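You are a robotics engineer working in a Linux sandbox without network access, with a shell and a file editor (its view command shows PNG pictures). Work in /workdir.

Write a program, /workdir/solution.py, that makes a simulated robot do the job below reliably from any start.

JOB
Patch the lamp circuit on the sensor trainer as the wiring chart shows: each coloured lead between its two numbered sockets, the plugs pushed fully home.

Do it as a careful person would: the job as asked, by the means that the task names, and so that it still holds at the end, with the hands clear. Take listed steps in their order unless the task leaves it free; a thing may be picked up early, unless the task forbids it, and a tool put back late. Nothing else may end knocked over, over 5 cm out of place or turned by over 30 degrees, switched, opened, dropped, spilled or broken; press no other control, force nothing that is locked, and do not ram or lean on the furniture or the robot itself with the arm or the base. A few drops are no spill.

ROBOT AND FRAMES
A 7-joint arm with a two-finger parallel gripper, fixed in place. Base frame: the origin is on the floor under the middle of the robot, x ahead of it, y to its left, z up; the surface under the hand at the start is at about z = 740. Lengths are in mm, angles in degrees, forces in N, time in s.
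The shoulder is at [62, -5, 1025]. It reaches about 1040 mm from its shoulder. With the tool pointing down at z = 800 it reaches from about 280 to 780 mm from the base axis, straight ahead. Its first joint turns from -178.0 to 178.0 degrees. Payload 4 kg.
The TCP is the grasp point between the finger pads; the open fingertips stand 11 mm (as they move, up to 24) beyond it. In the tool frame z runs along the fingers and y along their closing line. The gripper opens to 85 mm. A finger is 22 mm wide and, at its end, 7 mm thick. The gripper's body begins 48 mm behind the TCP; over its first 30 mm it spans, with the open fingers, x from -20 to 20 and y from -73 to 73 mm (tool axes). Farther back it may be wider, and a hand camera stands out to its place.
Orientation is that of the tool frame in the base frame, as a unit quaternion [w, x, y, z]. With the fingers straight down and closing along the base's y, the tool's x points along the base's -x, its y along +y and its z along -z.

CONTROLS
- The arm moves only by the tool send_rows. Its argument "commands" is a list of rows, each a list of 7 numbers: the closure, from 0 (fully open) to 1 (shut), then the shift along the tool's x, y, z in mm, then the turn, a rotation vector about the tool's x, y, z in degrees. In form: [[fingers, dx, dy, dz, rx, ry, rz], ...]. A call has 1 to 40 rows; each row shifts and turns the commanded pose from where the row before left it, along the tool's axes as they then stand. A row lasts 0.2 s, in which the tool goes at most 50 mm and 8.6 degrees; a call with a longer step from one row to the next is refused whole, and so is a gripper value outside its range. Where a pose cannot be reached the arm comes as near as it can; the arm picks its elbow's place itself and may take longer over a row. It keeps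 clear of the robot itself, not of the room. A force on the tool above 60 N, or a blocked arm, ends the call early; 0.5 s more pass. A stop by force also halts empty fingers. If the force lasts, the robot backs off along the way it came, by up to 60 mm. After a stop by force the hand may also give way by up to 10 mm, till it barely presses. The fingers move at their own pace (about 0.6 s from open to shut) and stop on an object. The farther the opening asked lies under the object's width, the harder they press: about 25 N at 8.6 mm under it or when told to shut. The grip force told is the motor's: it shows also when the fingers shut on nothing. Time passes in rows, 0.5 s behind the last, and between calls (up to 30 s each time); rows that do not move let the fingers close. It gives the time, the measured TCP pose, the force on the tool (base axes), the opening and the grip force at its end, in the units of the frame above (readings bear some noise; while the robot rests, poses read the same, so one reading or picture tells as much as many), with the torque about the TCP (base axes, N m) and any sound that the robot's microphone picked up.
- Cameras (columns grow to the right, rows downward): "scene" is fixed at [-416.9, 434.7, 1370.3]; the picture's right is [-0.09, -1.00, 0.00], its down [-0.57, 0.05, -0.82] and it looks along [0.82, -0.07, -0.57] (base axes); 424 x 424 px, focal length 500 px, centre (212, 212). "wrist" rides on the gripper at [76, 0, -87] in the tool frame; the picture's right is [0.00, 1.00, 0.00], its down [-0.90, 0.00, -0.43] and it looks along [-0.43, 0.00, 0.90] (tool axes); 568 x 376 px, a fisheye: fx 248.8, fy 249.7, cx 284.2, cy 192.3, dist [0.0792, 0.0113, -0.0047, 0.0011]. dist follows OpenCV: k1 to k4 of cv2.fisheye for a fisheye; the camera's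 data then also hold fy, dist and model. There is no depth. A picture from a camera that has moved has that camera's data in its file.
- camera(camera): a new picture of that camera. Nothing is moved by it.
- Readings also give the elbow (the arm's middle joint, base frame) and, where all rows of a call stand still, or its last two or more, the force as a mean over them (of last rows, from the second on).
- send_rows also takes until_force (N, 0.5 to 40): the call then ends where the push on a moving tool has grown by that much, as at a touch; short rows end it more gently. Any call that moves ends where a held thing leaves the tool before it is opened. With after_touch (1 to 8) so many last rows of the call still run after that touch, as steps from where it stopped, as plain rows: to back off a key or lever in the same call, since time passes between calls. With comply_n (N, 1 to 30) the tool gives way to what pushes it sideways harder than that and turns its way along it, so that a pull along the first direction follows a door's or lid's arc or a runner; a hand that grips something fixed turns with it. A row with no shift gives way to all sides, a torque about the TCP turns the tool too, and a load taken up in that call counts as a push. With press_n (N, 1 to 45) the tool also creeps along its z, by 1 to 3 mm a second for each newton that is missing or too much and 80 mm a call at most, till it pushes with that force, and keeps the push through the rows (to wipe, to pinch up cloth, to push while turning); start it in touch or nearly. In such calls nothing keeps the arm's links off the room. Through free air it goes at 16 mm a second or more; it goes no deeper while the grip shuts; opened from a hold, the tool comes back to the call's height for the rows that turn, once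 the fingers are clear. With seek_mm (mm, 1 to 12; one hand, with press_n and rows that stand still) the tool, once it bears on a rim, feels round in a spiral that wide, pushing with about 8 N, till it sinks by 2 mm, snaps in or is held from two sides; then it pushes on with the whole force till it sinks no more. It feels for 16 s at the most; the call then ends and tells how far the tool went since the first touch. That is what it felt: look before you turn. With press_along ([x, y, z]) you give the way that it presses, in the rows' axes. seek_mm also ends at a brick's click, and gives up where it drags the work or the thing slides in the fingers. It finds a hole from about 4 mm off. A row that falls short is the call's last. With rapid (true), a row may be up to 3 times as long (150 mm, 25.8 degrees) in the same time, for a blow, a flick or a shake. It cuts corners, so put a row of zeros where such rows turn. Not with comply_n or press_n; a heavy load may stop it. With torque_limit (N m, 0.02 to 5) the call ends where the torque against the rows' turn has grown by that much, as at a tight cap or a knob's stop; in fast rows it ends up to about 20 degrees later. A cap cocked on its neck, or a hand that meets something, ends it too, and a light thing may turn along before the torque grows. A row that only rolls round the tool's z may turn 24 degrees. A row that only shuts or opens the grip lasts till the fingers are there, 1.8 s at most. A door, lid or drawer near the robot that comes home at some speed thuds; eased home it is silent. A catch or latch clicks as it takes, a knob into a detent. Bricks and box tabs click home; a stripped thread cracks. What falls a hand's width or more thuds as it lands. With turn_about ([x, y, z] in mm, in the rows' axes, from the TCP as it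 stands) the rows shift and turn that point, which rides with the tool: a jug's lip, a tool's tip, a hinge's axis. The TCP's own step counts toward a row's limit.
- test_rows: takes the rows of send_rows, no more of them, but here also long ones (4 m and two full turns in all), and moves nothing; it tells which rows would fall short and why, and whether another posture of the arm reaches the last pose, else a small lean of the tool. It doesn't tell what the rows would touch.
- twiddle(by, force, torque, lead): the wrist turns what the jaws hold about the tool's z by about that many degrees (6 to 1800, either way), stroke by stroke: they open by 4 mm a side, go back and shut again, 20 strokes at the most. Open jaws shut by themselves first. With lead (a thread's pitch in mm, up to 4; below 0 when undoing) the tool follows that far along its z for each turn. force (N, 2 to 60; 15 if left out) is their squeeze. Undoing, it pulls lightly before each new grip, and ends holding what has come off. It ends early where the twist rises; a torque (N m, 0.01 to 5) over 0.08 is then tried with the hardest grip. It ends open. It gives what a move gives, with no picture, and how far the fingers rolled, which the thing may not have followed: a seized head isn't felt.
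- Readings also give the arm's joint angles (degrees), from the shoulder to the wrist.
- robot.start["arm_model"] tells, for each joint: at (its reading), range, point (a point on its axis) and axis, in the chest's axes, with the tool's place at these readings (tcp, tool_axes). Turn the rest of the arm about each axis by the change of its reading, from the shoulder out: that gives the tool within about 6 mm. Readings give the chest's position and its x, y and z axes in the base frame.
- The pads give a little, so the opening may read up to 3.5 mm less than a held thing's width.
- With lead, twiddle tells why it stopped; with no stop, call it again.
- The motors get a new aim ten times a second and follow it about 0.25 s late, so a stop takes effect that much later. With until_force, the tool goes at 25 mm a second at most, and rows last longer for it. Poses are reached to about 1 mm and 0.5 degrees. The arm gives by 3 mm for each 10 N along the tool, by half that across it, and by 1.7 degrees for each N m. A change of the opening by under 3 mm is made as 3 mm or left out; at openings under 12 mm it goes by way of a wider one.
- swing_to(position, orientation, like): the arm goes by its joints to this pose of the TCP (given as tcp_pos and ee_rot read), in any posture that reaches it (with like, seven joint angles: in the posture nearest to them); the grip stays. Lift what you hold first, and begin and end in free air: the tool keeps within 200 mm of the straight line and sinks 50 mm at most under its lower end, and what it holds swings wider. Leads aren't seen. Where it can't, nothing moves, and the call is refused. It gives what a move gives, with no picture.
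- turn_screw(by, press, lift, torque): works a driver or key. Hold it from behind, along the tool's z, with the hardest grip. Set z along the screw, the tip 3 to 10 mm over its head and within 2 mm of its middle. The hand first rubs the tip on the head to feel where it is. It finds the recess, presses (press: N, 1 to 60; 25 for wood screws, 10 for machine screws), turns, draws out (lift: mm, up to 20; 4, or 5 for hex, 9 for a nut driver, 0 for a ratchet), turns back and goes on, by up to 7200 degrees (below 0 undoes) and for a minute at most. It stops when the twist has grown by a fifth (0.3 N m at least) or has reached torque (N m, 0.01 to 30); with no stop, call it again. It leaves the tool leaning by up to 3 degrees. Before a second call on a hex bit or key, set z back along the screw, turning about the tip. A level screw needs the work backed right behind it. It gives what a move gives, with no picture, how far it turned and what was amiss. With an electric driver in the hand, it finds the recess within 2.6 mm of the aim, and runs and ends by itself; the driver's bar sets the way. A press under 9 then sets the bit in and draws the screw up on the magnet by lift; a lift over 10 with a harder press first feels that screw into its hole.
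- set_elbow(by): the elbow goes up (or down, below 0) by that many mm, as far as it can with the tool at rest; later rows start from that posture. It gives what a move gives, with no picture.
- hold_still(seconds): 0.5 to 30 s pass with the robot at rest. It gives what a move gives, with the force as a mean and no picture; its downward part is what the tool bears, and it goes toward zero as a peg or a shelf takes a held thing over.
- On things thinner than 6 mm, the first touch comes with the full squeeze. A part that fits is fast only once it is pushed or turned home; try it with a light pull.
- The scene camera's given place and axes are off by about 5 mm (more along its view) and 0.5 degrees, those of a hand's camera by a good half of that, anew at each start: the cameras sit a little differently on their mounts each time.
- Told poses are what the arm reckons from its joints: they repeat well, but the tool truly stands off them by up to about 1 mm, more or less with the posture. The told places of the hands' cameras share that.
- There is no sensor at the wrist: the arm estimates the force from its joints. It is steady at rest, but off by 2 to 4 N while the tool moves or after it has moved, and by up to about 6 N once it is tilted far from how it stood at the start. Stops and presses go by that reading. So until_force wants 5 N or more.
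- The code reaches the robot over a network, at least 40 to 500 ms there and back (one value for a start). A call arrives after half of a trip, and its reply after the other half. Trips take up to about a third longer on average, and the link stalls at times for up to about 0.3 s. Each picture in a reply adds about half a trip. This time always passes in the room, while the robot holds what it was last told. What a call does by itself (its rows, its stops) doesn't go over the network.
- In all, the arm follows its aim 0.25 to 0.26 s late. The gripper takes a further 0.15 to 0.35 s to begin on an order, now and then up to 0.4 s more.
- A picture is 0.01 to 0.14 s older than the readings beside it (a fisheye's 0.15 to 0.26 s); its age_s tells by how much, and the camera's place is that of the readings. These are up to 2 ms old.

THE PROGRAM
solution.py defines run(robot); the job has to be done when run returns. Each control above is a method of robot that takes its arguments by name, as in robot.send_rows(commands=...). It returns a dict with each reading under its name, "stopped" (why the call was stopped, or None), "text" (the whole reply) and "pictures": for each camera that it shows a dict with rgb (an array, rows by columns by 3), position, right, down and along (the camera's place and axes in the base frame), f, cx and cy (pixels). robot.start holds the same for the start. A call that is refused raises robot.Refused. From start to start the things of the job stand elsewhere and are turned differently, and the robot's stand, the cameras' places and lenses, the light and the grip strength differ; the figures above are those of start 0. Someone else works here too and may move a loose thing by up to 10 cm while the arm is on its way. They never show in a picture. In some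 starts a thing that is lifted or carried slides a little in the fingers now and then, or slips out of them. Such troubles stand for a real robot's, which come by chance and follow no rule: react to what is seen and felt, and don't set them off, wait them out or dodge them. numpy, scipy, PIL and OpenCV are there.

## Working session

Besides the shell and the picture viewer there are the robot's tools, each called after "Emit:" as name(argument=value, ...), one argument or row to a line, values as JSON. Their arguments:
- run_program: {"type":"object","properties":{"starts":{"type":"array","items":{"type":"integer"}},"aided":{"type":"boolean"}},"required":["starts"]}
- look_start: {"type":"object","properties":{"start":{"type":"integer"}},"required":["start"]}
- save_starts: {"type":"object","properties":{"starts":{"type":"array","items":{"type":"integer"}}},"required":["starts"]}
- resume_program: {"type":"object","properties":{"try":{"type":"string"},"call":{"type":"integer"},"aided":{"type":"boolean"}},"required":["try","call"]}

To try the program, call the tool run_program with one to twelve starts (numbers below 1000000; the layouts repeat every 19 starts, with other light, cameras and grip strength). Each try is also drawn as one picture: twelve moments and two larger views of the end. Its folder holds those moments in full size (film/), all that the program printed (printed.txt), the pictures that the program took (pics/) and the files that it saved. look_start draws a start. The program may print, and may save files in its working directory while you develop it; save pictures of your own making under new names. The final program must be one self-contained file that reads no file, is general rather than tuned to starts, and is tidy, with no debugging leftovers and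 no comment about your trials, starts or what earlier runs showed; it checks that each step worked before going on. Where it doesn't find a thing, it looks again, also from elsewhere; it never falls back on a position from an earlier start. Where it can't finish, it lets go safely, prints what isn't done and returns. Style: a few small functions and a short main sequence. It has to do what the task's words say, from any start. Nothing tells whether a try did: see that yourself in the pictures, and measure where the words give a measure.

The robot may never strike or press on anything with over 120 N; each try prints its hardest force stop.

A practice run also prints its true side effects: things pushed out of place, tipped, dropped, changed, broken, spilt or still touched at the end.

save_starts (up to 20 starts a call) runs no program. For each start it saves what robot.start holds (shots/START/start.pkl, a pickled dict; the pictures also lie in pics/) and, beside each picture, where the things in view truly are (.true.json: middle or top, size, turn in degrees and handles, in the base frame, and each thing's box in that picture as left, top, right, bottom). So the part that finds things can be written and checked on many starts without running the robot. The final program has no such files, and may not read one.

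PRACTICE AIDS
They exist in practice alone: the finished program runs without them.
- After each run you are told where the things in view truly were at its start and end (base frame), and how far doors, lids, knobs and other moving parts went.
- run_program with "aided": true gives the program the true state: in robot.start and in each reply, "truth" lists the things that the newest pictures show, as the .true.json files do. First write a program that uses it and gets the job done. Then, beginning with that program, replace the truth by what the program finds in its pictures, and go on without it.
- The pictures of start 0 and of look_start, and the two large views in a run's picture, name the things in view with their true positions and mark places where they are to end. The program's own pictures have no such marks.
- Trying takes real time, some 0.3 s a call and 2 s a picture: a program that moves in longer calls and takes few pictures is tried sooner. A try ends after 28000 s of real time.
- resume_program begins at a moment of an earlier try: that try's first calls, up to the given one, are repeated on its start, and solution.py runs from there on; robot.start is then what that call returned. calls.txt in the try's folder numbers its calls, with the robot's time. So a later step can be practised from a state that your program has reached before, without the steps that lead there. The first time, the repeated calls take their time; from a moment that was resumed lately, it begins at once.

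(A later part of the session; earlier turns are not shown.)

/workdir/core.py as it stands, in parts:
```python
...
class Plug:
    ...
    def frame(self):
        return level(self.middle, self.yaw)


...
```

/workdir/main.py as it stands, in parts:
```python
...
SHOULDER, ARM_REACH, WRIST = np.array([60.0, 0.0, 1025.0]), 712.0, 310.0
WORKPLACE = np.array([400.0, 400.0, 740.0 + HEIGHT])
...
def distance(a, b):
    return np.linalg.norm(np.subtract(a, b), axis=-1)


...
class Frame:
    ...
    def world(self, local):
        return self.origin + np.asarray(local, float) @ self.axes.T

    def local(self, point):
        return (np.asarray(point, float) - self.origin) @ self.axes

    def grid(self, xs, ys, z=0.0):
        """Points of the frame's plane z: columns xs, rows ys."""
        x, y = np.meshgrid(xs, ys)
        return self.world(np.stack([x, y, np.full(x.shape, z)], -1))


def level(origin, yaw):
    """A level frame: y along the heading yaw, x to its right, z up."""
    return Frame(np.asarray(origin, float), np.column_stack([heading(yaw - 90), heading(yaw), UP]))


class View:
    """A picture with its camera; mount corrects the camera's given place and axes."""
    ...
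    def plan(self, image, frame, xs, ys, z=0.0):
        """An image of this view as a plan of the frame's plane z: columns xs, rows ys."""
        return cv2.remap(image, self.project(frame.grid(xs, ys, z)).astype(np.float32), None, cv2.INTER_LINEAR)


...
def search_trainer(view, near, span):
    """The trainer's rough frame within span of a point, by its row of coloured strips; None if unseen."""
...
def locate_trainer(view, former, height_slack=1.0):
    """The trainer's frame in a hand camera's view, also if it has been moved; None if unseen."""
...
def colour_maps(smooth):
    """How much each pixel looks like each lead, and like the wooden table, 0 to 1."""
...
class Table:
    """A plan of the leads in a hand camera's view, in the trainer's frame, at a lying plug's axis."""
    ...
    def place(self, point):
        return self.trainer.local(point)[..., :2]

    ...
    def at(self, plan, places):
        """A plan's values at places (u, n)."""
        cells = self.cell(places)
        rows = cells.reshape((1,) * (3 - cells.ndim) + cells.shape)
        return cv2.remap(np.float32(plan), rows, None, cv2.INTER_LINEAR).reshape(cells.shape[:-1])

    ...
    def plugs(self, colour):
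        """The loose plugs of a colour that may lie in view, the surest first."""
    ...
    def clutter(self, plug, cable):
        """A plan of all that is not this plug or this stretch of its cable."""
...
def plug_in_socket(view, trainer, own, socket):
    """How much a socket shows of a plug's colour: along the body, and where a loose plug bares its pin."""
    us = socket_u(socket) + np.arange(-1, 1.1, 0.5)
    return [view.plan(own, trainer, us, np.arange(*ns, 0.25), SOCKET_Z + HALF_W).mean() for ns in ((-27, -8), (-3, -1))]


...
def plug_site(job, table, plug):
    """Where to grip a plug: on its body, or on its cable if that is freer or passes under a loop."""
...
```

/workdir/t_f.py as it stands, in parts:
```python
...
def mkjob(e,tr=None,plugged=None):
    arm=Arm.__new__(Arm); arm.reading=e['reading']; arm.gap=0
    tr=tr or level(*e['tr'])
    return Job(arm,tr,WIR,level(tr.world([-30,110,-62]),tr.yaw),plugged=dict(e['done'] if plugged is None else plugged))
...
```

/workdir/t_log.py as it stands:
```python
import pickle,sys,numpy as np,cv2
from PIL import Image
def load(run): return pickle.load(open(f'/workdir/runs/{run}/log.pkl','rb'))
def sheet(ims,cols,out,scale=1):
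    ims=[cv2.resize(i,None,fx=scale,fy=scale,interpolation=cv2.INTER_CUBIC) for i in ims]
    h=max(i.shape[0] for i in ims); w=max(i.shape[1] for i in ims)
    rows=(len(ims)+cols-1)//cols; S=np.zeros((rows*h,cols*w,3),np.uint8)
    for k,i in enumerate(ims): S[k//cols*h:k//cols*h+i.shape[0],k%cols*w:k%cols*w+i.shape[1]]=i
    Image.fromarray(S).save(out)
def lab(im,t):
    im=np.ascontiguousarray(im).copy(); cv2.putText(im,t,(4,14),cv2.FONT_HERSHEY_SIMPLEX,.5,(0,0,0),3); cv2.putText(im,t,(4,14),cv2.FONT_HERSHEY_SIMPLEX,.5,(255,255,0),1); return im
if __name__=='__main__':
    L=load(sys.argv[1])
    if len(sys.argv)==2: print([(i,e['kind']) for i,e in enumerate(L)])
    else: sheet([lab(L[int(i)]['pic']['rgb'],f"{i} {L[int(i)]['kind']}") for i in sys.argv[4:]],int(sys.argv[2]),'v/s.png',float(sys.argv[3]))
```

```bash
cd /workdir && cat > t_n.py <<'E'
from t_f import *
import glob,collections
for r in sorted(glob.glob('runs/006_*')):
    r=r[5:]; L=load(r); S=[e for e in L if e['kind']=='survey']
    vals=collections.defaultdict(list)
    for j,e in enumerate(S[:-1]):
        v=View(e['pic'],e['mount']); tr=level(*S[j+1]['tr']); tr=locate_trainer(v,level(*e['tr'])); 
        if tr is None: continue
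        tr=level([*tr.origin[:2],e['tr'][0][2]],tr.yaw)
        maps=colour_maps(v.smooth)
        for s,c in e['done'].items(): vals[s].append(plug_in_socket(v,tr,maps[c],s)[1])
    print(r[4:],' '.join('%d:%.2f-%.2f'%(s,min(x),max(x)) for s,x in sorted(vals.items())))
    if r.endswith('45'): print(np.round(vals[2],2))
E
python3 t_n.py
python3 - <<'E'
import sys; sys.path.insert(0,'/workdir')
from t_f import *
ims=[]
for k in range(19):
    st=pickle.load(open(f'/workdir/shots/{k}/start.pkl','rb')); v=View(st['pictures']['scene'])
    tr=search_trainer(v,WORKPLACE,450)
    S=2.4; xs,ys=np.arange(-450,600,S),np.arange(200,-380,-S)
    im=v.plan(v.rgb,tr,xs,ys,-62).copy()
    P=tr.grid(xs,ys,-62)
    for z,c in ((765,(0,255,0)),(1095,(0,255,255))):
        x,y,zz=np.moveaxis(P*[1,1,0]+[0,0,z+WRIST]-SHOULDER,-1,0)
        im[np.abs(np.sqrt(x*x+y*y+zz*zz)-ARM_REACH)<1.3]=c
    for u in range(-400,600,100): im[-8:,int((u-xs[0])/S)]=255
    for n in range(-300,200,100): im[int((ys[0]-n)/S),:8]=255
    ims.append(lab(im,'%d yaw %.0f'%(k,tr.yaw)))
sheet(ims,4,'/workdir/v/s.png')
E
```

```text
start38 1:1.00-1.00 2:1.00-1.00 3:1.00-1.00 4:0.96-1.00 5:0.97-1.00 6:1.00-1.00 8:1.00-1.00 9:1.00-1.00
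start40 1:0.98-1.00 2:1.00-1.00 3:1.00-1.00 4:1.00-1.00 5:0.99-1.00 6:1.00-1.00 7:1.00-1.00 8:1.00-1.00 9:1.00-1.00
start41 1:1.00-1.00 3:1.00-1.00
start42 1:1.00-1.00 2:1.00-1.00 3:1.00-1.00 4:1.00-1.00 5:0.98-1.00 6:1.00-1.00 7:1.00-1.00 8:1.00-1.00 9:1.00-1.00
start43 1:0.97-1.00 2:0.86-1.00 3:0.99-1.00 4:1.00-1.00 5:0.99-0.99 6:1.00-1.00 8:1.00-1.00
start45 1:1.00-1.00 2:0.40-1.00 3:1.00-1.00 4:1.00-1.00 5:1.00-1.00 6:1.00-1.00 7:1.00-1.00 8:1.00-1.00 9:1.00-1.00
[1.   0.71 0.53 0.51 0.85 0.46 0.7  0.4  0.65]
start47 1:1.00-1.00 2:1.00-1.00 3:1.00-1.00 4:1.00-1.00 5:0.96-1.00 6:1.00-1.00 7:1.00-1.00 8:1.00-1.00 9:1.00-1.00
start48 1:0.95-1.00 2:1.00-1.00 3:0.98-1.00 4:1.00-1.00 5:0.82-0.98 6:1.00-1.00 7:1.00-1.00 8:1.00-1.00 9:0.99-1.00
start50 1:0.99-1.00 2:1.00-1.00 3:1.00-1.00 5:0.83-1.00 6:1.00-1.00 7:1.00-1.00 9:1.00-1.00
start51 1:1.00-1.00 2:1.00-1.00 3:1.00-1.00 4:1.00-1.00 5:0.99-1.00 6:1.00-1.00 7:1.00-1.00 8:1.00-1.00 9:1.00-1.00
start52 1:1.00-1.00 2:1.00-1.00 3:1.00-1.00 4:1.00-1.00 5:1.00-1.00 8:1.00-1.00
start55 1:0.99-1.00 2:1.00-1.00 3:1.00-1.00 4:1.00-1.00 5:0.93-1.00 6:1.00-1.00 7:1.00-1.00 8:1.00-1.00 9:1.00-1.00
```

View /workdir/v/s.png

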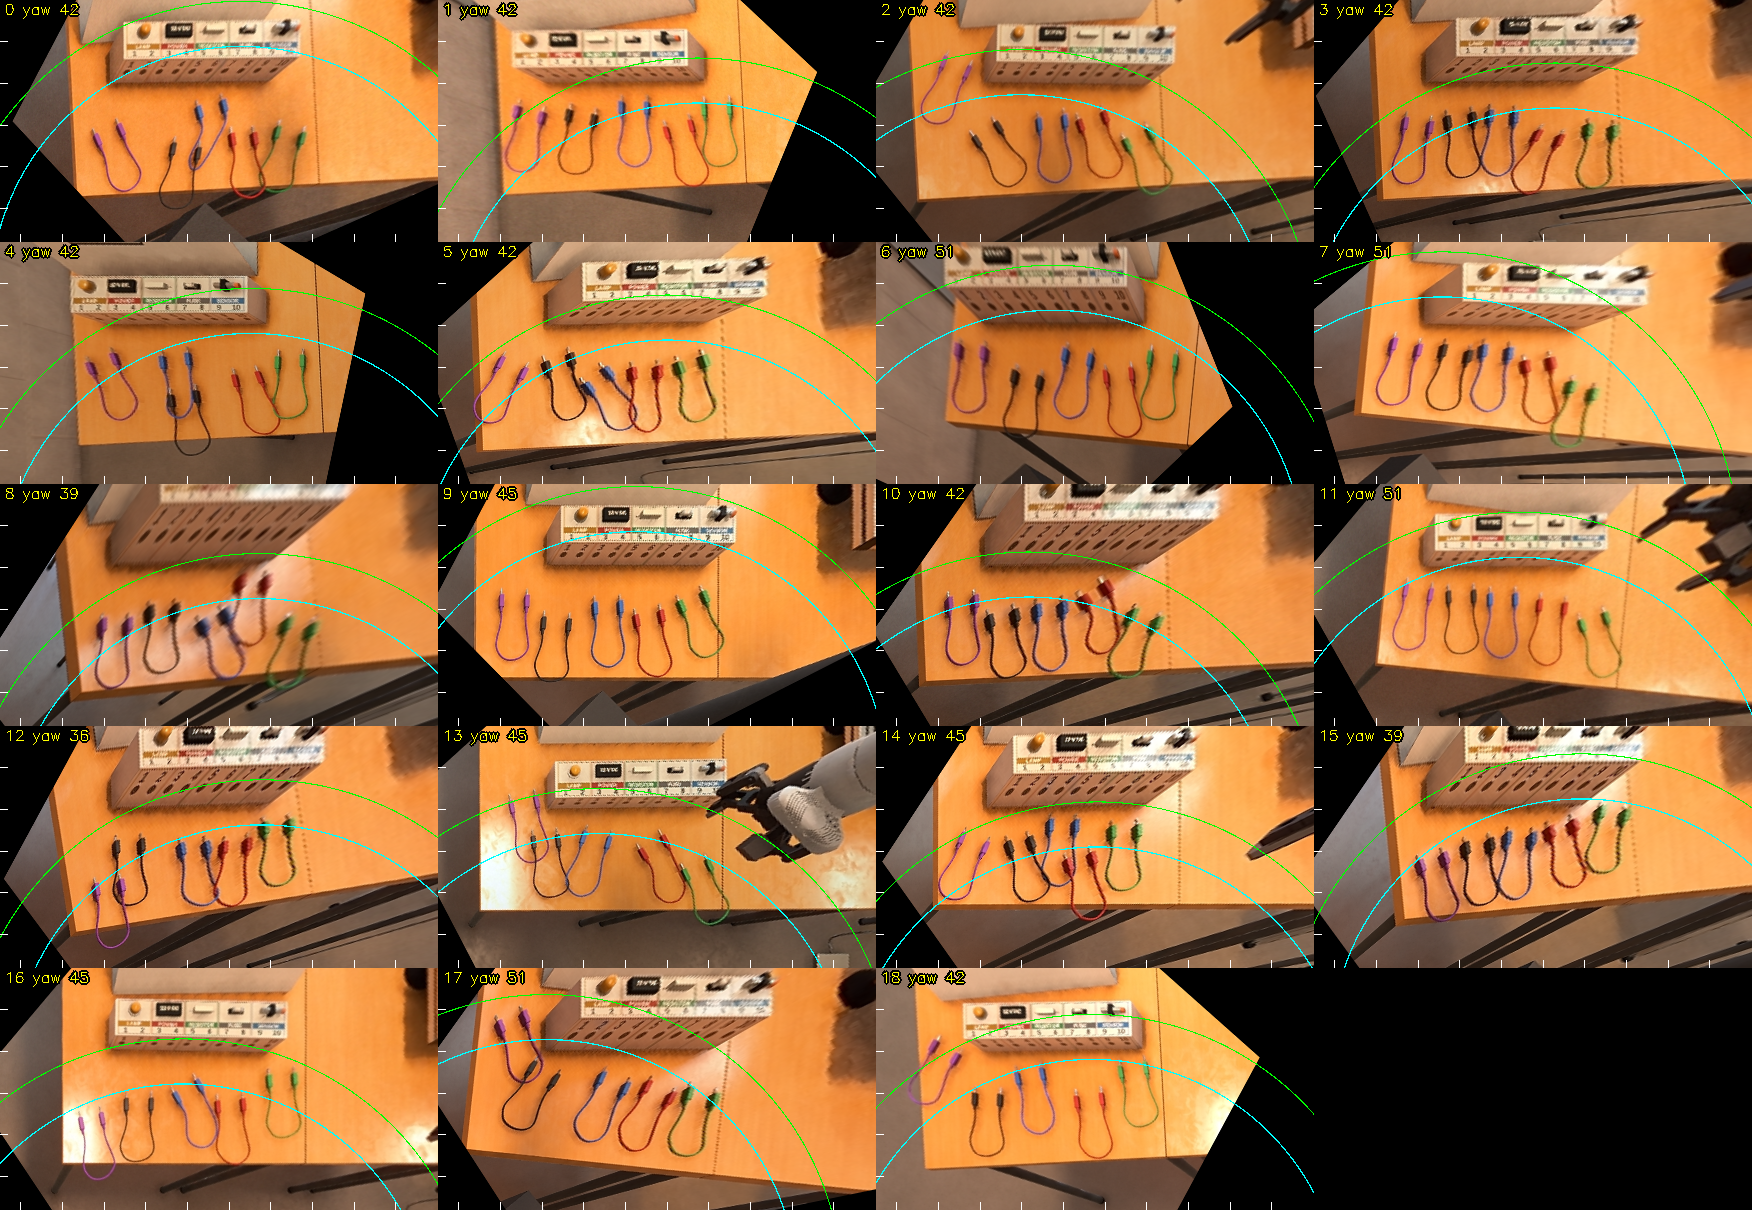

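```bash
cd /workdir && grep -n "HANG" main_v1.py | head; awk '/^# -+ planning/,/^def hand_for/' main_v1.py; awk '/^def plug_in\(/,/^def work/' main_v1.py
```

```text
28:SLACK, HANG = 200.0, 300.0
865:    arm.creep(within_reach(job.above((job.trainer.local(arm.tool.origin)[0], -100), HANG + 55)), job.trainer.yaw)
866:    for height in (HANG + 55, HANG - 60):
# ------------------------------------------------------------------- planning

def loop_between(sockets):
    """The course (u, n) that a lead takes between its two sockets."""
    left, right = map(socket_u, sockets)
    half, angle = (right - left) / 2, np.linspace(0, np.pi, 40)
    return np.float32(np.c_[left + half + half * np.cos(angle), (half / 2 - 167) * np.abs(np.sin(angle)) ** 0.6])


def hindrance(job, plugs, first, second):
    """How much it hinders to do one lead before another: by its loop, and by the other lying on it."""
    table, loop = job.table, loop_between(job.wiring[first])
    depths = [cv2.pointPolygonTest(loop, tuple(table.place(p.frame.origin)), True) for p in plugs[second]]
    covers = [table.share(table.leads[second], p.frame, 15, -20, 25) for p in plugs[first]]
    return sum(ramp(abs(d), 32, 12) + 0.25 * (d > 0) for d in depths) + sum(ramp(c, 0, 0.08) for c in covers)


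def next_lead(job):
    """The colour to work on: a begun lead, else the first of the order that buries the fewest plugs."""
    left = [colour for colour in COLOURS if job.empty(colour) and job.tries[colour] < 12]
    left = [colour for colour in left if job.tries[colour] // 5 == min(job.tries[c] // 5 for c in left)]
    begun = [colour for colour in left if len(job.empty(colour)) == 1]
    if begun or len(left) < 2:
        return next(iter(begun or left), None)
    plugs = {colour: [plug for plug in job.table.plugs(colour)[:2] if plug.score > 0.45] for colour in left}
    costs = {pair: hindrance(job, plugs, *pair) for pair in permutations(left, 2)}
    return min(permutations(left), key=lambda order: sum(costs[pair] for pair in combinations(order, 2)))[0]


def has_room(job, site):
    """Whether the hand, gripping at a site, stays clear of the trainer and the chart."""
    links = job.trainer.local(site.grid(np.linspace(-52, 52, 14), [-16, 0, 16]))[..., :2]
    camera = job.chart.local(site.grid([-28, 28], [48, 104]))
    return not ((np.abs(links - [0, DEPTH / 2]) < [LENGTH / 2, DEPTH / 2]).all(-1).any()
                or ((np.abs(camera[..., 0]) < CHART_HALF) & (camera[..., 1] > 20)).any())


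def tried_before(job, site):
    return sum(distance(site.origin, place) < 7 for place in job.grips)


def first_move(job, plugs):
    """Which plug of a loose lead goes first, into which socket, and where its other end is to be
    laid down (None if it may stay) so that it ends clear, on the side of its own socket."""
    table, options = job.table, []
    clearance = table.clearance(plugs[0].colour)
    for plug, other in zip(plugs, plugs[::-1]):
        near, far = table.place(plug.frame.origin), table.place(other.frame.origin)
        reach = (2 * ramp(table.at(clearance, near), 22, 6) + 4 * (not has_room(job, plug.frame))
                 + tried_before(job, plug.frame))
        for socket, mate in permutations(job.wiring[plug.colour]):
            side, tail = np.sign(mate - socket), np.array([socket_u(socket), -STICK_OUT])
            end = tail + (far - tail) * min(1.0, SLACK / distance(far, tail))
            if side * (end[0] - tail[0]) > 45 and side * (far[0] - near[0]) >= 0:
                passed = table.at(clearance, np.linspace(far, end, 30)).min()
                cost = ramp(passed, 20, 6) * (1 + distance(far, end) / 40) + distance(far, end) / 400
                options.append((reach + cost - ramp(side * (end[0] - tail[0]), 45, 120) / 4, plug, socket, None))
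            spots = tail + lattice(side * np.arange(90, 180, 10), np.arange(-100, -30, 10))
            costs = 1.2 * ramp(table.at(clearance, spots), 60, 10) + ramp(distance(spots, tail), 170, 220) / 3
            options.append((reach + 0.8 + costs.min(), plug, socket, spots[costs.argmin()]))
    return min(options, key=lambda option: option[0])[1:]


def grip_site(job, table, plug, cable, clutter):
    """Where the fingers find the most room on a plug or, failing that, on its cable."""
    sites = [(abs(y + GRIP_BACK) / 10, level(plug.frame.world([0, y, 0]), plug.frame.yaw)) for y in range(-16, 13, 2)]
    sites += [(2.5 + step / 15, frame) for step, frame in enumerate(cable[4:-3])]

    def cost(site):
        return (150 * table.share(clutter, site, 12, -13, 13) + 10 * table.share(clutter, site, 18, -13, 13)
                + 200 * table.share(table.solid, site, 22, -13, 13) + 2 * tried_before(job, site))

    sites = [(extra + cost(site), site) for extra, site in sites if has_room(job, site)]
    if not sites:
        raise Trouble(f"the hand has no room at the {plug.colour} plug")
    return min(sites, key=lambda entry: entry[0])[1]


def clear_spot(job, colour):
    """A free place of the table near the hand, within the reach of the lead's plugged end."""
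    table, spots = job.table, lattice(np.arange(-330, 331, 6.0), np.arange(-200, -69, 6.0))
    clearance = table.clearance()
    room = np.minimum(table.at(clearance, spots), table.at(clearance, spots + [0, 22]) + 10)
    costs = distance(spots, table.place(job.arm.tool.origin)) / 60 + 8 * ramp(room, 28, 4)
    for socket in set(job.wiring[colour]) & set(job.plugged):
        costs += np.maximum(distance(spots, [socket_u(socket), -STICK_OUT]) - SLACK + 30, 0) / 8
    return spots[costs.argmin()]


# --------------------------------------------------------------------- acting

def shut_on_plug(job, z):
    """Shuts the fingers on a plug whose axis is at the height z; gives its depth along the tool."""
    job.arm.grip(0)
    if not job.arm.holds_plug:
        raise Trouble(f"the fingers shut on {job.arm.opening} mm, not on a plug")
    return job.arm.tool.origin[2] - z


def lift_clear(job):
    """Raises the hand over the loops and brings it in front of the plugged sockets."""
    u, n, _ = job.trainer.local(job.arm.tool.origin)
    job.arm.creep(job.above((u, n), 100))
    if n > -40:
        job.arm.creep(job.above((u, -70), 100))


def set_down(job, colour):
    """Lays the held plug on a free spot."""
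    lift_clear(job)
    job.arm.creep(job.above(clear_spot(job, colour), 100), job.trainer.yaw)
    job.arm.lower(job.above((0, 0), FINGERTIP + 1.5)[2])


def grip_afresh(job, colour, hold):
    """Lets the held plug fall flat between the fingers on a free spot and grips it at the right place."""
    arm = job.arm
    set_down(job, colour)
    arm.grip(NARROW_GAP - 2)
    place = job.trainer.local(arm.tool.world([hold[0] - GRIP_BACK, 0, 0]))
    with suppress(Trouble):
        arm.move(job.above(place, FINGERTIP + 1), stride=2, guard=6)
    return np.array([GRIP_BACK, 0, shut_on_plug(job, job.above(place, HALF_W)[2])])


def draw_cable(job, site, length):
    """Draws a plug out into the open by its cable."""
    arm = job.arm
    arm.lower(site.origin[2] - HALF_W + FINGERTIP - 3)
    arm.move(arm.tool.origin + 0.5 * UP)
    arm.grip(0)
    arm.creep(arm.tool.origin - length * heading(site.yaw) + 4 * UP)
    release(job)


def take(job, rough):
    """Looks closely at a plug and grips it. Gives its middle in the tool's frame and whether it lay
    free, or None if the plug had first to be drawn into the open."""
    arm = job.arm
    arm.gap = NARROW_GAP
    table = Table(arm.look_from(rough.frame.world([0, 20, 195]), rough.frame.yaw), job)
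    plug = next((p for p in table.plugs(rough.colour) if distance(p.frame.origin, rough.frame.origin) < 22), None)
    if not plug or plug.score < 0.5:
        job.mirages.append(rough.frame.origin)
        raise Trouble(f"the {rough.colour} plug is not where it was seen")
    cable = table.cable(plug)
    clutter = table.clutter(plug, cable)
    site = grip_site(job, table, plug, cable, clutter)
    job.grips.append(site.origin)
    arm.move(site.origin + 112 * UP, site.yaw)
    if distance(site.origin, plug.frame.origin) > 20:
        return draw_cable(job, site, min(distance(site.origin, plug.frame.origin), 70))
    arm.lower(site.origin[2] - HALF_W + FINGERTIP + 1)
    hold = np.array([arm.tool.local(plug.frame.origin)[0], 0, shut_on_plug(job, plug.frame.origin[2])])
    crossings = [y for y in range(-24, 34, 2) if table.share(clutter, plug.frame, 11, y - 2, y + 2) > 0.08]
    ahead = [y for y in crossings if y > -hold[0]]
    if ahead:
        arm.creep(arm.tool.origin - (HALF_L + PIN + 8 - min(ahead)) * heading(site.yaw) + UP)
    return hold, min(crossings, default=np.inf) > HALF_L + 2 and abs(hold[0] - GRIP_BACK) < 4.5


def lay_far_end(job, socket, spot):
    """Lifts the whole lead by the held plug and lets its other end down on a spot."""
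    arm, side = job.arm, np.sign(spot[0] - socket_u(socket))
    yaw = job.trainer.yaw + 60 * side
    arm.creep(within_reach(job.above((job.trainer.local(arm.tool.origin)[0], -100), HANG + 55)), job.trainer.yaw)
    for height in (HANG + 55, HANG - 60):
        arm.creep(within_reach(job.above(spot + [-40 * side, 25], height)), yaw)


def hand_for(job, hold, socket, offset):
def plug_in(job, colour):
    """Brings one loose plug of a lead into its socket, or at least out into the open."""
    plugs, empty = find_plugs(job, colour), job.empty(colour)
    plug, socket, spot = first_move(job, plugs) if len(empty) == 2 else (plugs[0], empty[0], None)
    taken = take(job, plug)
    if not taken:
        return
    hold, lay_free = taken
    if not lay_free:
        hold = grip_afresh(job, colour, hold)
    lift_clear(job)
    if spot is not None:
        lay_far_end(job, socket, spot)
    for attempt in range(3):
        if attempt:
            job.arm.creep(hand_for(job, hold, socket, [0, -25, 0]))
            hold = grip_afresh(job, colour, hold)
            lift_clear(job)
        expected, hold = hold, line_up(job, colour, socket, hold)
        play = 2.5 if lay_free and not attempt else 7.0
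        if abs(hold[0] - expected[0]) < play and hold[0] > -1 and feel_into(job, socket, hold):
            job.plugged[socket], job.mirages = colour, []
            return push_home(job, socket, hold)
    raise Trouble(f"the {colour} plug does not go into socket {socket}")


def let_go(job, colour):
    """After a step that failed: puts down what the hand holds and raises the hand."""
    with suppress(Trouble):
        if colour and job.arm.holds_plug:
            set_down(job, colour)
    with suppress(Trouble):
        if job.arm.gap == 0 and job.arm.opening > 2:
            job.arm.lower(job.above((0, 0), FINGERTIP + 4)[2])
    with suppress(Trouble):
        release(job)


def work(job):
```

```bash
cd /workdir && cat > t_o.py <<'E'
from t_f import *
ims=[]
for a in sys.argv[3:]:
    r,i=a.split(':'); L=load(r if '_' in r else '00%s_start%s'%tuple(r.split('.'))); e=L[int(i)]
    v=View(e['pic'],e['mount']); tr=level(*e['tr']); tr=locate_trainer(v,tr) or tr
    S=float(sys.argv[2]); xs,ys=np.arange(-340,440,S),np.arange(40,-310,-S)
    im=v.plan(v.rgb,tr,xs,ys,-58).copy()
    for u in range(-300,440,50): im[-(8 if u%100==0 else 4):,int((u-xs[0])/S)]=255
    for n in range(-300,40,50): im[int((ys[0]-n)/S),:(8 if n%100==0 else 4)]=255
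    ims.append(lab(im,a))
sheet(ims,int(sys.argv[1]),'v/s.png')
E
python3 t_o.py 3 1.4 6.50:27 6.50:79 6.47:11 6.47:21 6.47:29 6.47:51 6.52:11 6.52:21 6.45:17 6.42:53 6.51:49 6.55:51
```

```text
(no output)
```

View /workdir/v/s.png

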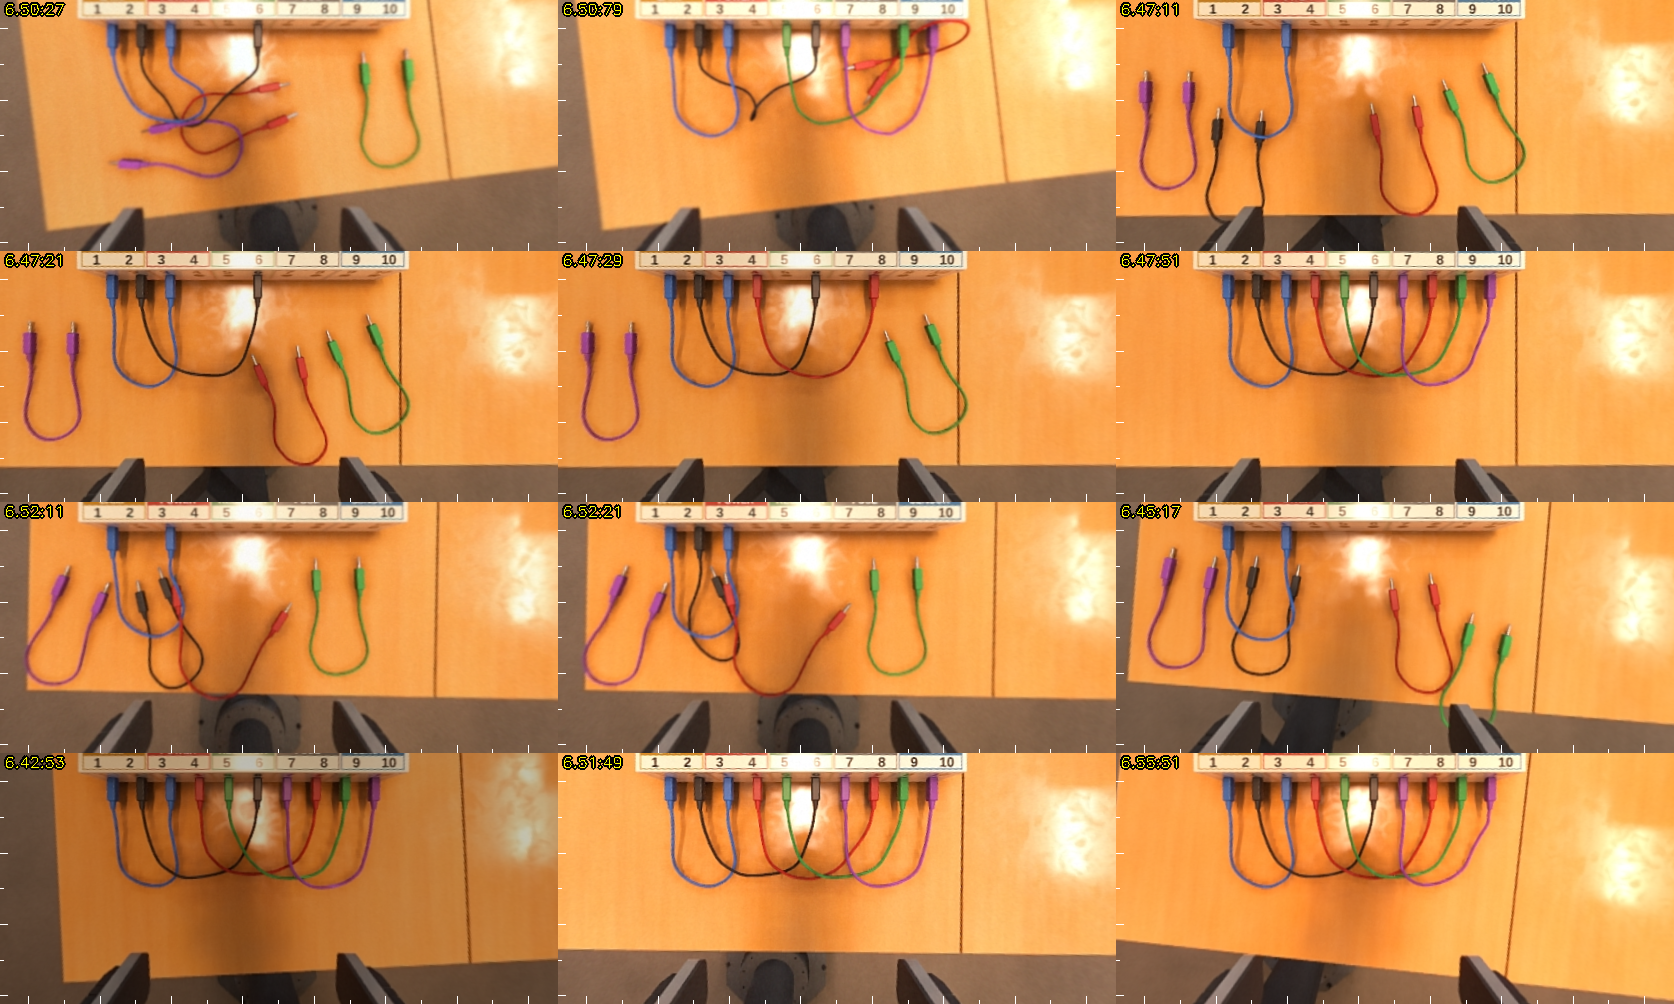

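```bash
cd /workdir && for r in 43 45 50 47; do python3 tr.py 006_start$r | grep -o 'took \[\[[^]]*\],True\] up[0-9]* #[0-9]* #[0-9]* \(hand \[[^]]*\]\|!!\) *[A-Za-z]*' | sed -e 's/took \[\[//; s/\],True\]//; s/ #[0-9]* / /; s/hand //' | tr '\n' '|'; echo; done
python3 - <<'E'
import sys; sys.path.insert(0,'/workdir')
from t_f import *
for r in ('006_start43','006_start47','006_start50'):
    L=load(r)
    print([(e['kind'][:4],np.round(e['reading']['contact_force']).tolist()) for e in L[:6]])
ims=[]
for r,i in (('43',14),('43',18),('43',44),('43',48),('50',64),('50',68)):
    e=load('006_start'+r)[i]; ims.append(lab(e['pic']['rgb'][110:290,190:380],f'{r}:{i}'))
sheet(ims,6,'/workdir/v/s.png',1.4)
E
```

```text
2.2,0.0,19.2 up1 #10 [0.6,1.1,19.2] IN|4.5,0.0,20.4 up3 #14 [0.2,1.3,20.4] spot|4.1,0.0,19.8 up3 #18 [2.2,0.9,19.8] IN|3.4,0.0,19.9 up2 #24 [2.4,1.1,19.9] IN|4.3,0.0,20.6 up6 #36 [2.6,1.3,20.6] IN|4.9,0.0,19.2 up4 #40 [3.8,1.0,19.2] IN|4.9,0.0,19.7 up8 #44 [0.6,1.6,19.7] spot|4.2,0.0,20.2 up8 #48 [2.1,1.5,20.2] IN|3.7,0.0,19.4 up5 #52 [0.7,1.2,19.4] IN|3.7,0.0,19.1 up9 #56 [1.9,1.3,19.1] IN|
3.3,0.0,19.3 up1 #12 [2.5,0.4,19.3] IN|4.5,0.0,19.4 up3 #16 [2.7,0.0,19.4] IN|4.1,0.0,19.6 up2 #26 [2.2,0.7,19.6] IN|4.0,0.0,20.4 up6 #32 [2.1,0.8,20.4] IN|3.5,0.0,20.5 up4 #36 [1.9,0.7,20.5] IN|3.2,0.0,20.0 up8 #40 [1.3,0.5,20.0] IN|4.1,0.0,18.8 up5 #44 [2.9,0.5,18.8] IN|4.2,0.0,19.9 up9 #48 [1.9,0.7,19.9] IN|3.8,0.0,19.3 up7 #54 [2.0,0.6,19.3] IN|3.8,0.0,19.6 up10 #58 [2.0,0.6,19.6] IN|
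3.4,0.0,18.9 up1 #6 [2.3,-0.6,18.9] IN|3.8,0.0,19.7 up3 #12 [3.3,-1.1,19.7] IN|3.5,0.0,19.4 up2 #22 [2.5,-0.9,19.4] IN|3.7,0.0,19.7 up6 #26 [2.8,-1.1,19.7] IN|3.7,0.0,18.8 up5 #54 [2.5,-1.1,18.8] IN|3.5,0.0,19.2 up9 #64 !!plug|1.8,0.0,19.9 up9 #68 [0.5,-0.8,19.9] IN|3.5,0.0,19.9 up7 #74 [2.3,-1.4,19.9] IN|5.5,0.0,20.3 up10 #78 [4.8,-1.2,20.3] IN|
3.1,0.0,19.5 up1 #6 [1.6,0.2,19.5] IN|3.8,0.0,19.3 up3 #10 [2.5,0.2,19.3] IN|3.0,0.0,19.5 up2 #16 [1.5,0.1,19.5] IN|4.2,0.0,20.1 up6 #20 [2.3,0.1,20.1] IN|3.2,0.0,18.3 up4 #24 [2.0,0.0,18.3] IN|3.2,0.0,19.6 up8 #28 [1.7,0.3,19.6] IN|3.1,0.0,20.0 up5 #32 [1.8,0.1,20.0] IN|4.0,0.0,19.5 up9 #36 [1.9,0.0,19.5] IN|3.3,0.0,20.0 up7 #44 [2.2,0.1,20.0] IN|3.0,0.0,20.1 up10 #50 [1.3,-0.2,20.1] IN|
[('cali', [-0.0, 0.0, -3.0]), ('cali', [-1.0, -0.0, -0.0]), ('cali', [0.0, -0.0, -0.0]), ('surv', [1.0, 0.0, -3.0]), ('carr', [-0.0, 2.0, -0.0]), ('surv', [-0.0, -0.0, -1.0])]
[('cali', [-2.0, -1.0, 0.0]), ('cali', [0.0, -0.0, -1.0]), ('cali', [1.0, 0.0, -1.0]), ('surv', [2.0, 0.0, -1.0]), ('take', [1.0, -0.0, 1.0]), ('line', [0.0, -0.0, -2.0])]
[('cali', [1.0, 0.0, 1.0]), ('cali', [0.0, 0.0, -1.0]), ('cali', [1.0, 0.0, -1.0]), ('surv', [1.0, 0.0, 2.0]), ('take', [1.0, -0.0, 0.0]), ('line', [2.0, 2.0, 1.0])]
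```

View /workdir/v/s.png

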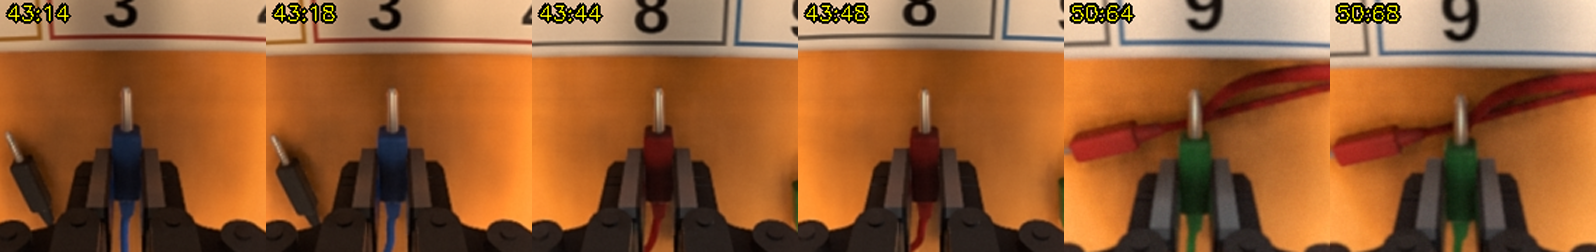

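```bash
cd /workdir && cat t_m.py; cat > t_p.py <<'E'
from t_f import *
ims=[]
for a in sys.argv[1:]:
    r,i,c=a.split(':'); L=load('%03d_start%s'%(int(r.split('.')[0]),r.split('.')[1])); e=L[int(i)]
    v=View(e['pic'],e['mount']); job=mkjob(e); table=Table(v,job); job.table=table
    P=table.plugs(c)
    plug=min(P,key=lambda p:distance(p.frame.origin[:2],v.eye[:2]))
    cable=table.cable(plug,125); cl=table.clutter(plug,cable); S=.55
    try: site=plug_site(job,table,plug)[1]
    except Trouble: site=None
    xs,ys=np.arange(-55,55,S),np.arange(50,-120,-S)
    im=v.plan(v.rgb,plug.frame,xs,ys).copy()
    cc=table.at(cl,table.place(plug.frame.grid(xs,ys)))
    im=(im*(1-.6*cc[...,None])+.6*cc[...,None]*np.array([0,255,255])).astype(np.uint8)
    px=lambda P:np.int32(((plug.frame.local(P)[...,:2]-[xs[0],ys[0]])/[S,-S]).round())
    cv2.polylines(im,[px(plug.frame.world([[-5.5,-15,0],[5.5,-15,0],[5.5,15,0],[0,15,0],[0,31,0],[0,15,0],[-5.5,15,0]]))],True,(255,255,255),1)
    for f in cable.values(): cv2.circle(im,tuple(map(int,px(f.origin))),1,(255,255,255),-1)
    if site:
        for s in (-1,1): cv2.polylines(im,[px(site.world([[9*s,-11,0],[16*s,-11,0],[16*s,11,0],[9*s,11,0]]))],True,(255,255,0),1)
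    ims.append(lab(im,'%s:%s %.2f'%(r,i,plug.score)))
sheet(ims,8,'v/s.png')
E
python3 t_p.py 6.47:46:purple 6.51:44:purple 6.55:44:purple 6.55:46:purple 6.50:8:blue 6.43:26:black 6.43:30:black 6.50:56:green 6.48:16:black 6.48:18:black 6.48:22:black 6.52:26:black 6.52:32:black 6.38:40:green 6.38:42:green 6.45:28:black
```

```text
from t_f import *
import sys,re
def hovers(run):
    L=load(run); T=open(f'runs/{run}/trace.txt').read().split('\n'); out=[]
    for a,b in zip(T,T[1:]):
        m=re.search(r'take (\w+)\(',a)
        if m and 'pic' in b: out.append((int(b.split()[-1]),m.group(1)))
    return L,out
def draw(v,job,table,plug,txt,S=.7):
    cable=table.cable(plug,125); cl=table.clutter(plug,cable)
    way,site,cr=plug_site(job,table,plug)
    xs,ys=np.arange(-45,45,S),np.arange(45,-120,-S)
    im=v.plan(v.rgb,plug.frame,xs,ys).copy()
    c=table.at(cl,table.place(plug.frame.grid(xs,ys)))
    im=(im*(1-.5*c[...,None])+.5*c[...,None]*np.array([0,255,255])).astype(np.uint8)
    px=lambda P:np.int32(((plug.frame.local(P)[...,:2]-[xs[0],ys[0]])/[S,-S]).round())
    for s in (-1,1): cv2.polylines(im,[px(site.world([[9*s,-11,0],[16*s,-11,0],[16*s,11,0],[9*s,11,0]]))],True,(255,255,0),1)
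    return way,cr,lab(im,txt+' %s'%(min(cr) if cr else ''))
if __name__=='__main__':
    ims=[]; n=0
    for run in sys.argv[1:]:
        L,H=hovers(run)
        for i,c in H:
            e=L[i]; v=View(e['pic'],e['mount']); job=mkjob(e); table=Table(v,job)
            P=[p for p in table.plugs(c) if p.score>.62 and distance(p.frame.origin[:2],v.eye[:2])<45]
            if not P: continue
            way,cr,im=draw(v,job,table,P[0],run[-2:]+'.%d'%i); n+=1
            if way!=4 or cr: ims.append(im)
    print(n,len(ims)); sheet(ims,14,'v/s.png')
```

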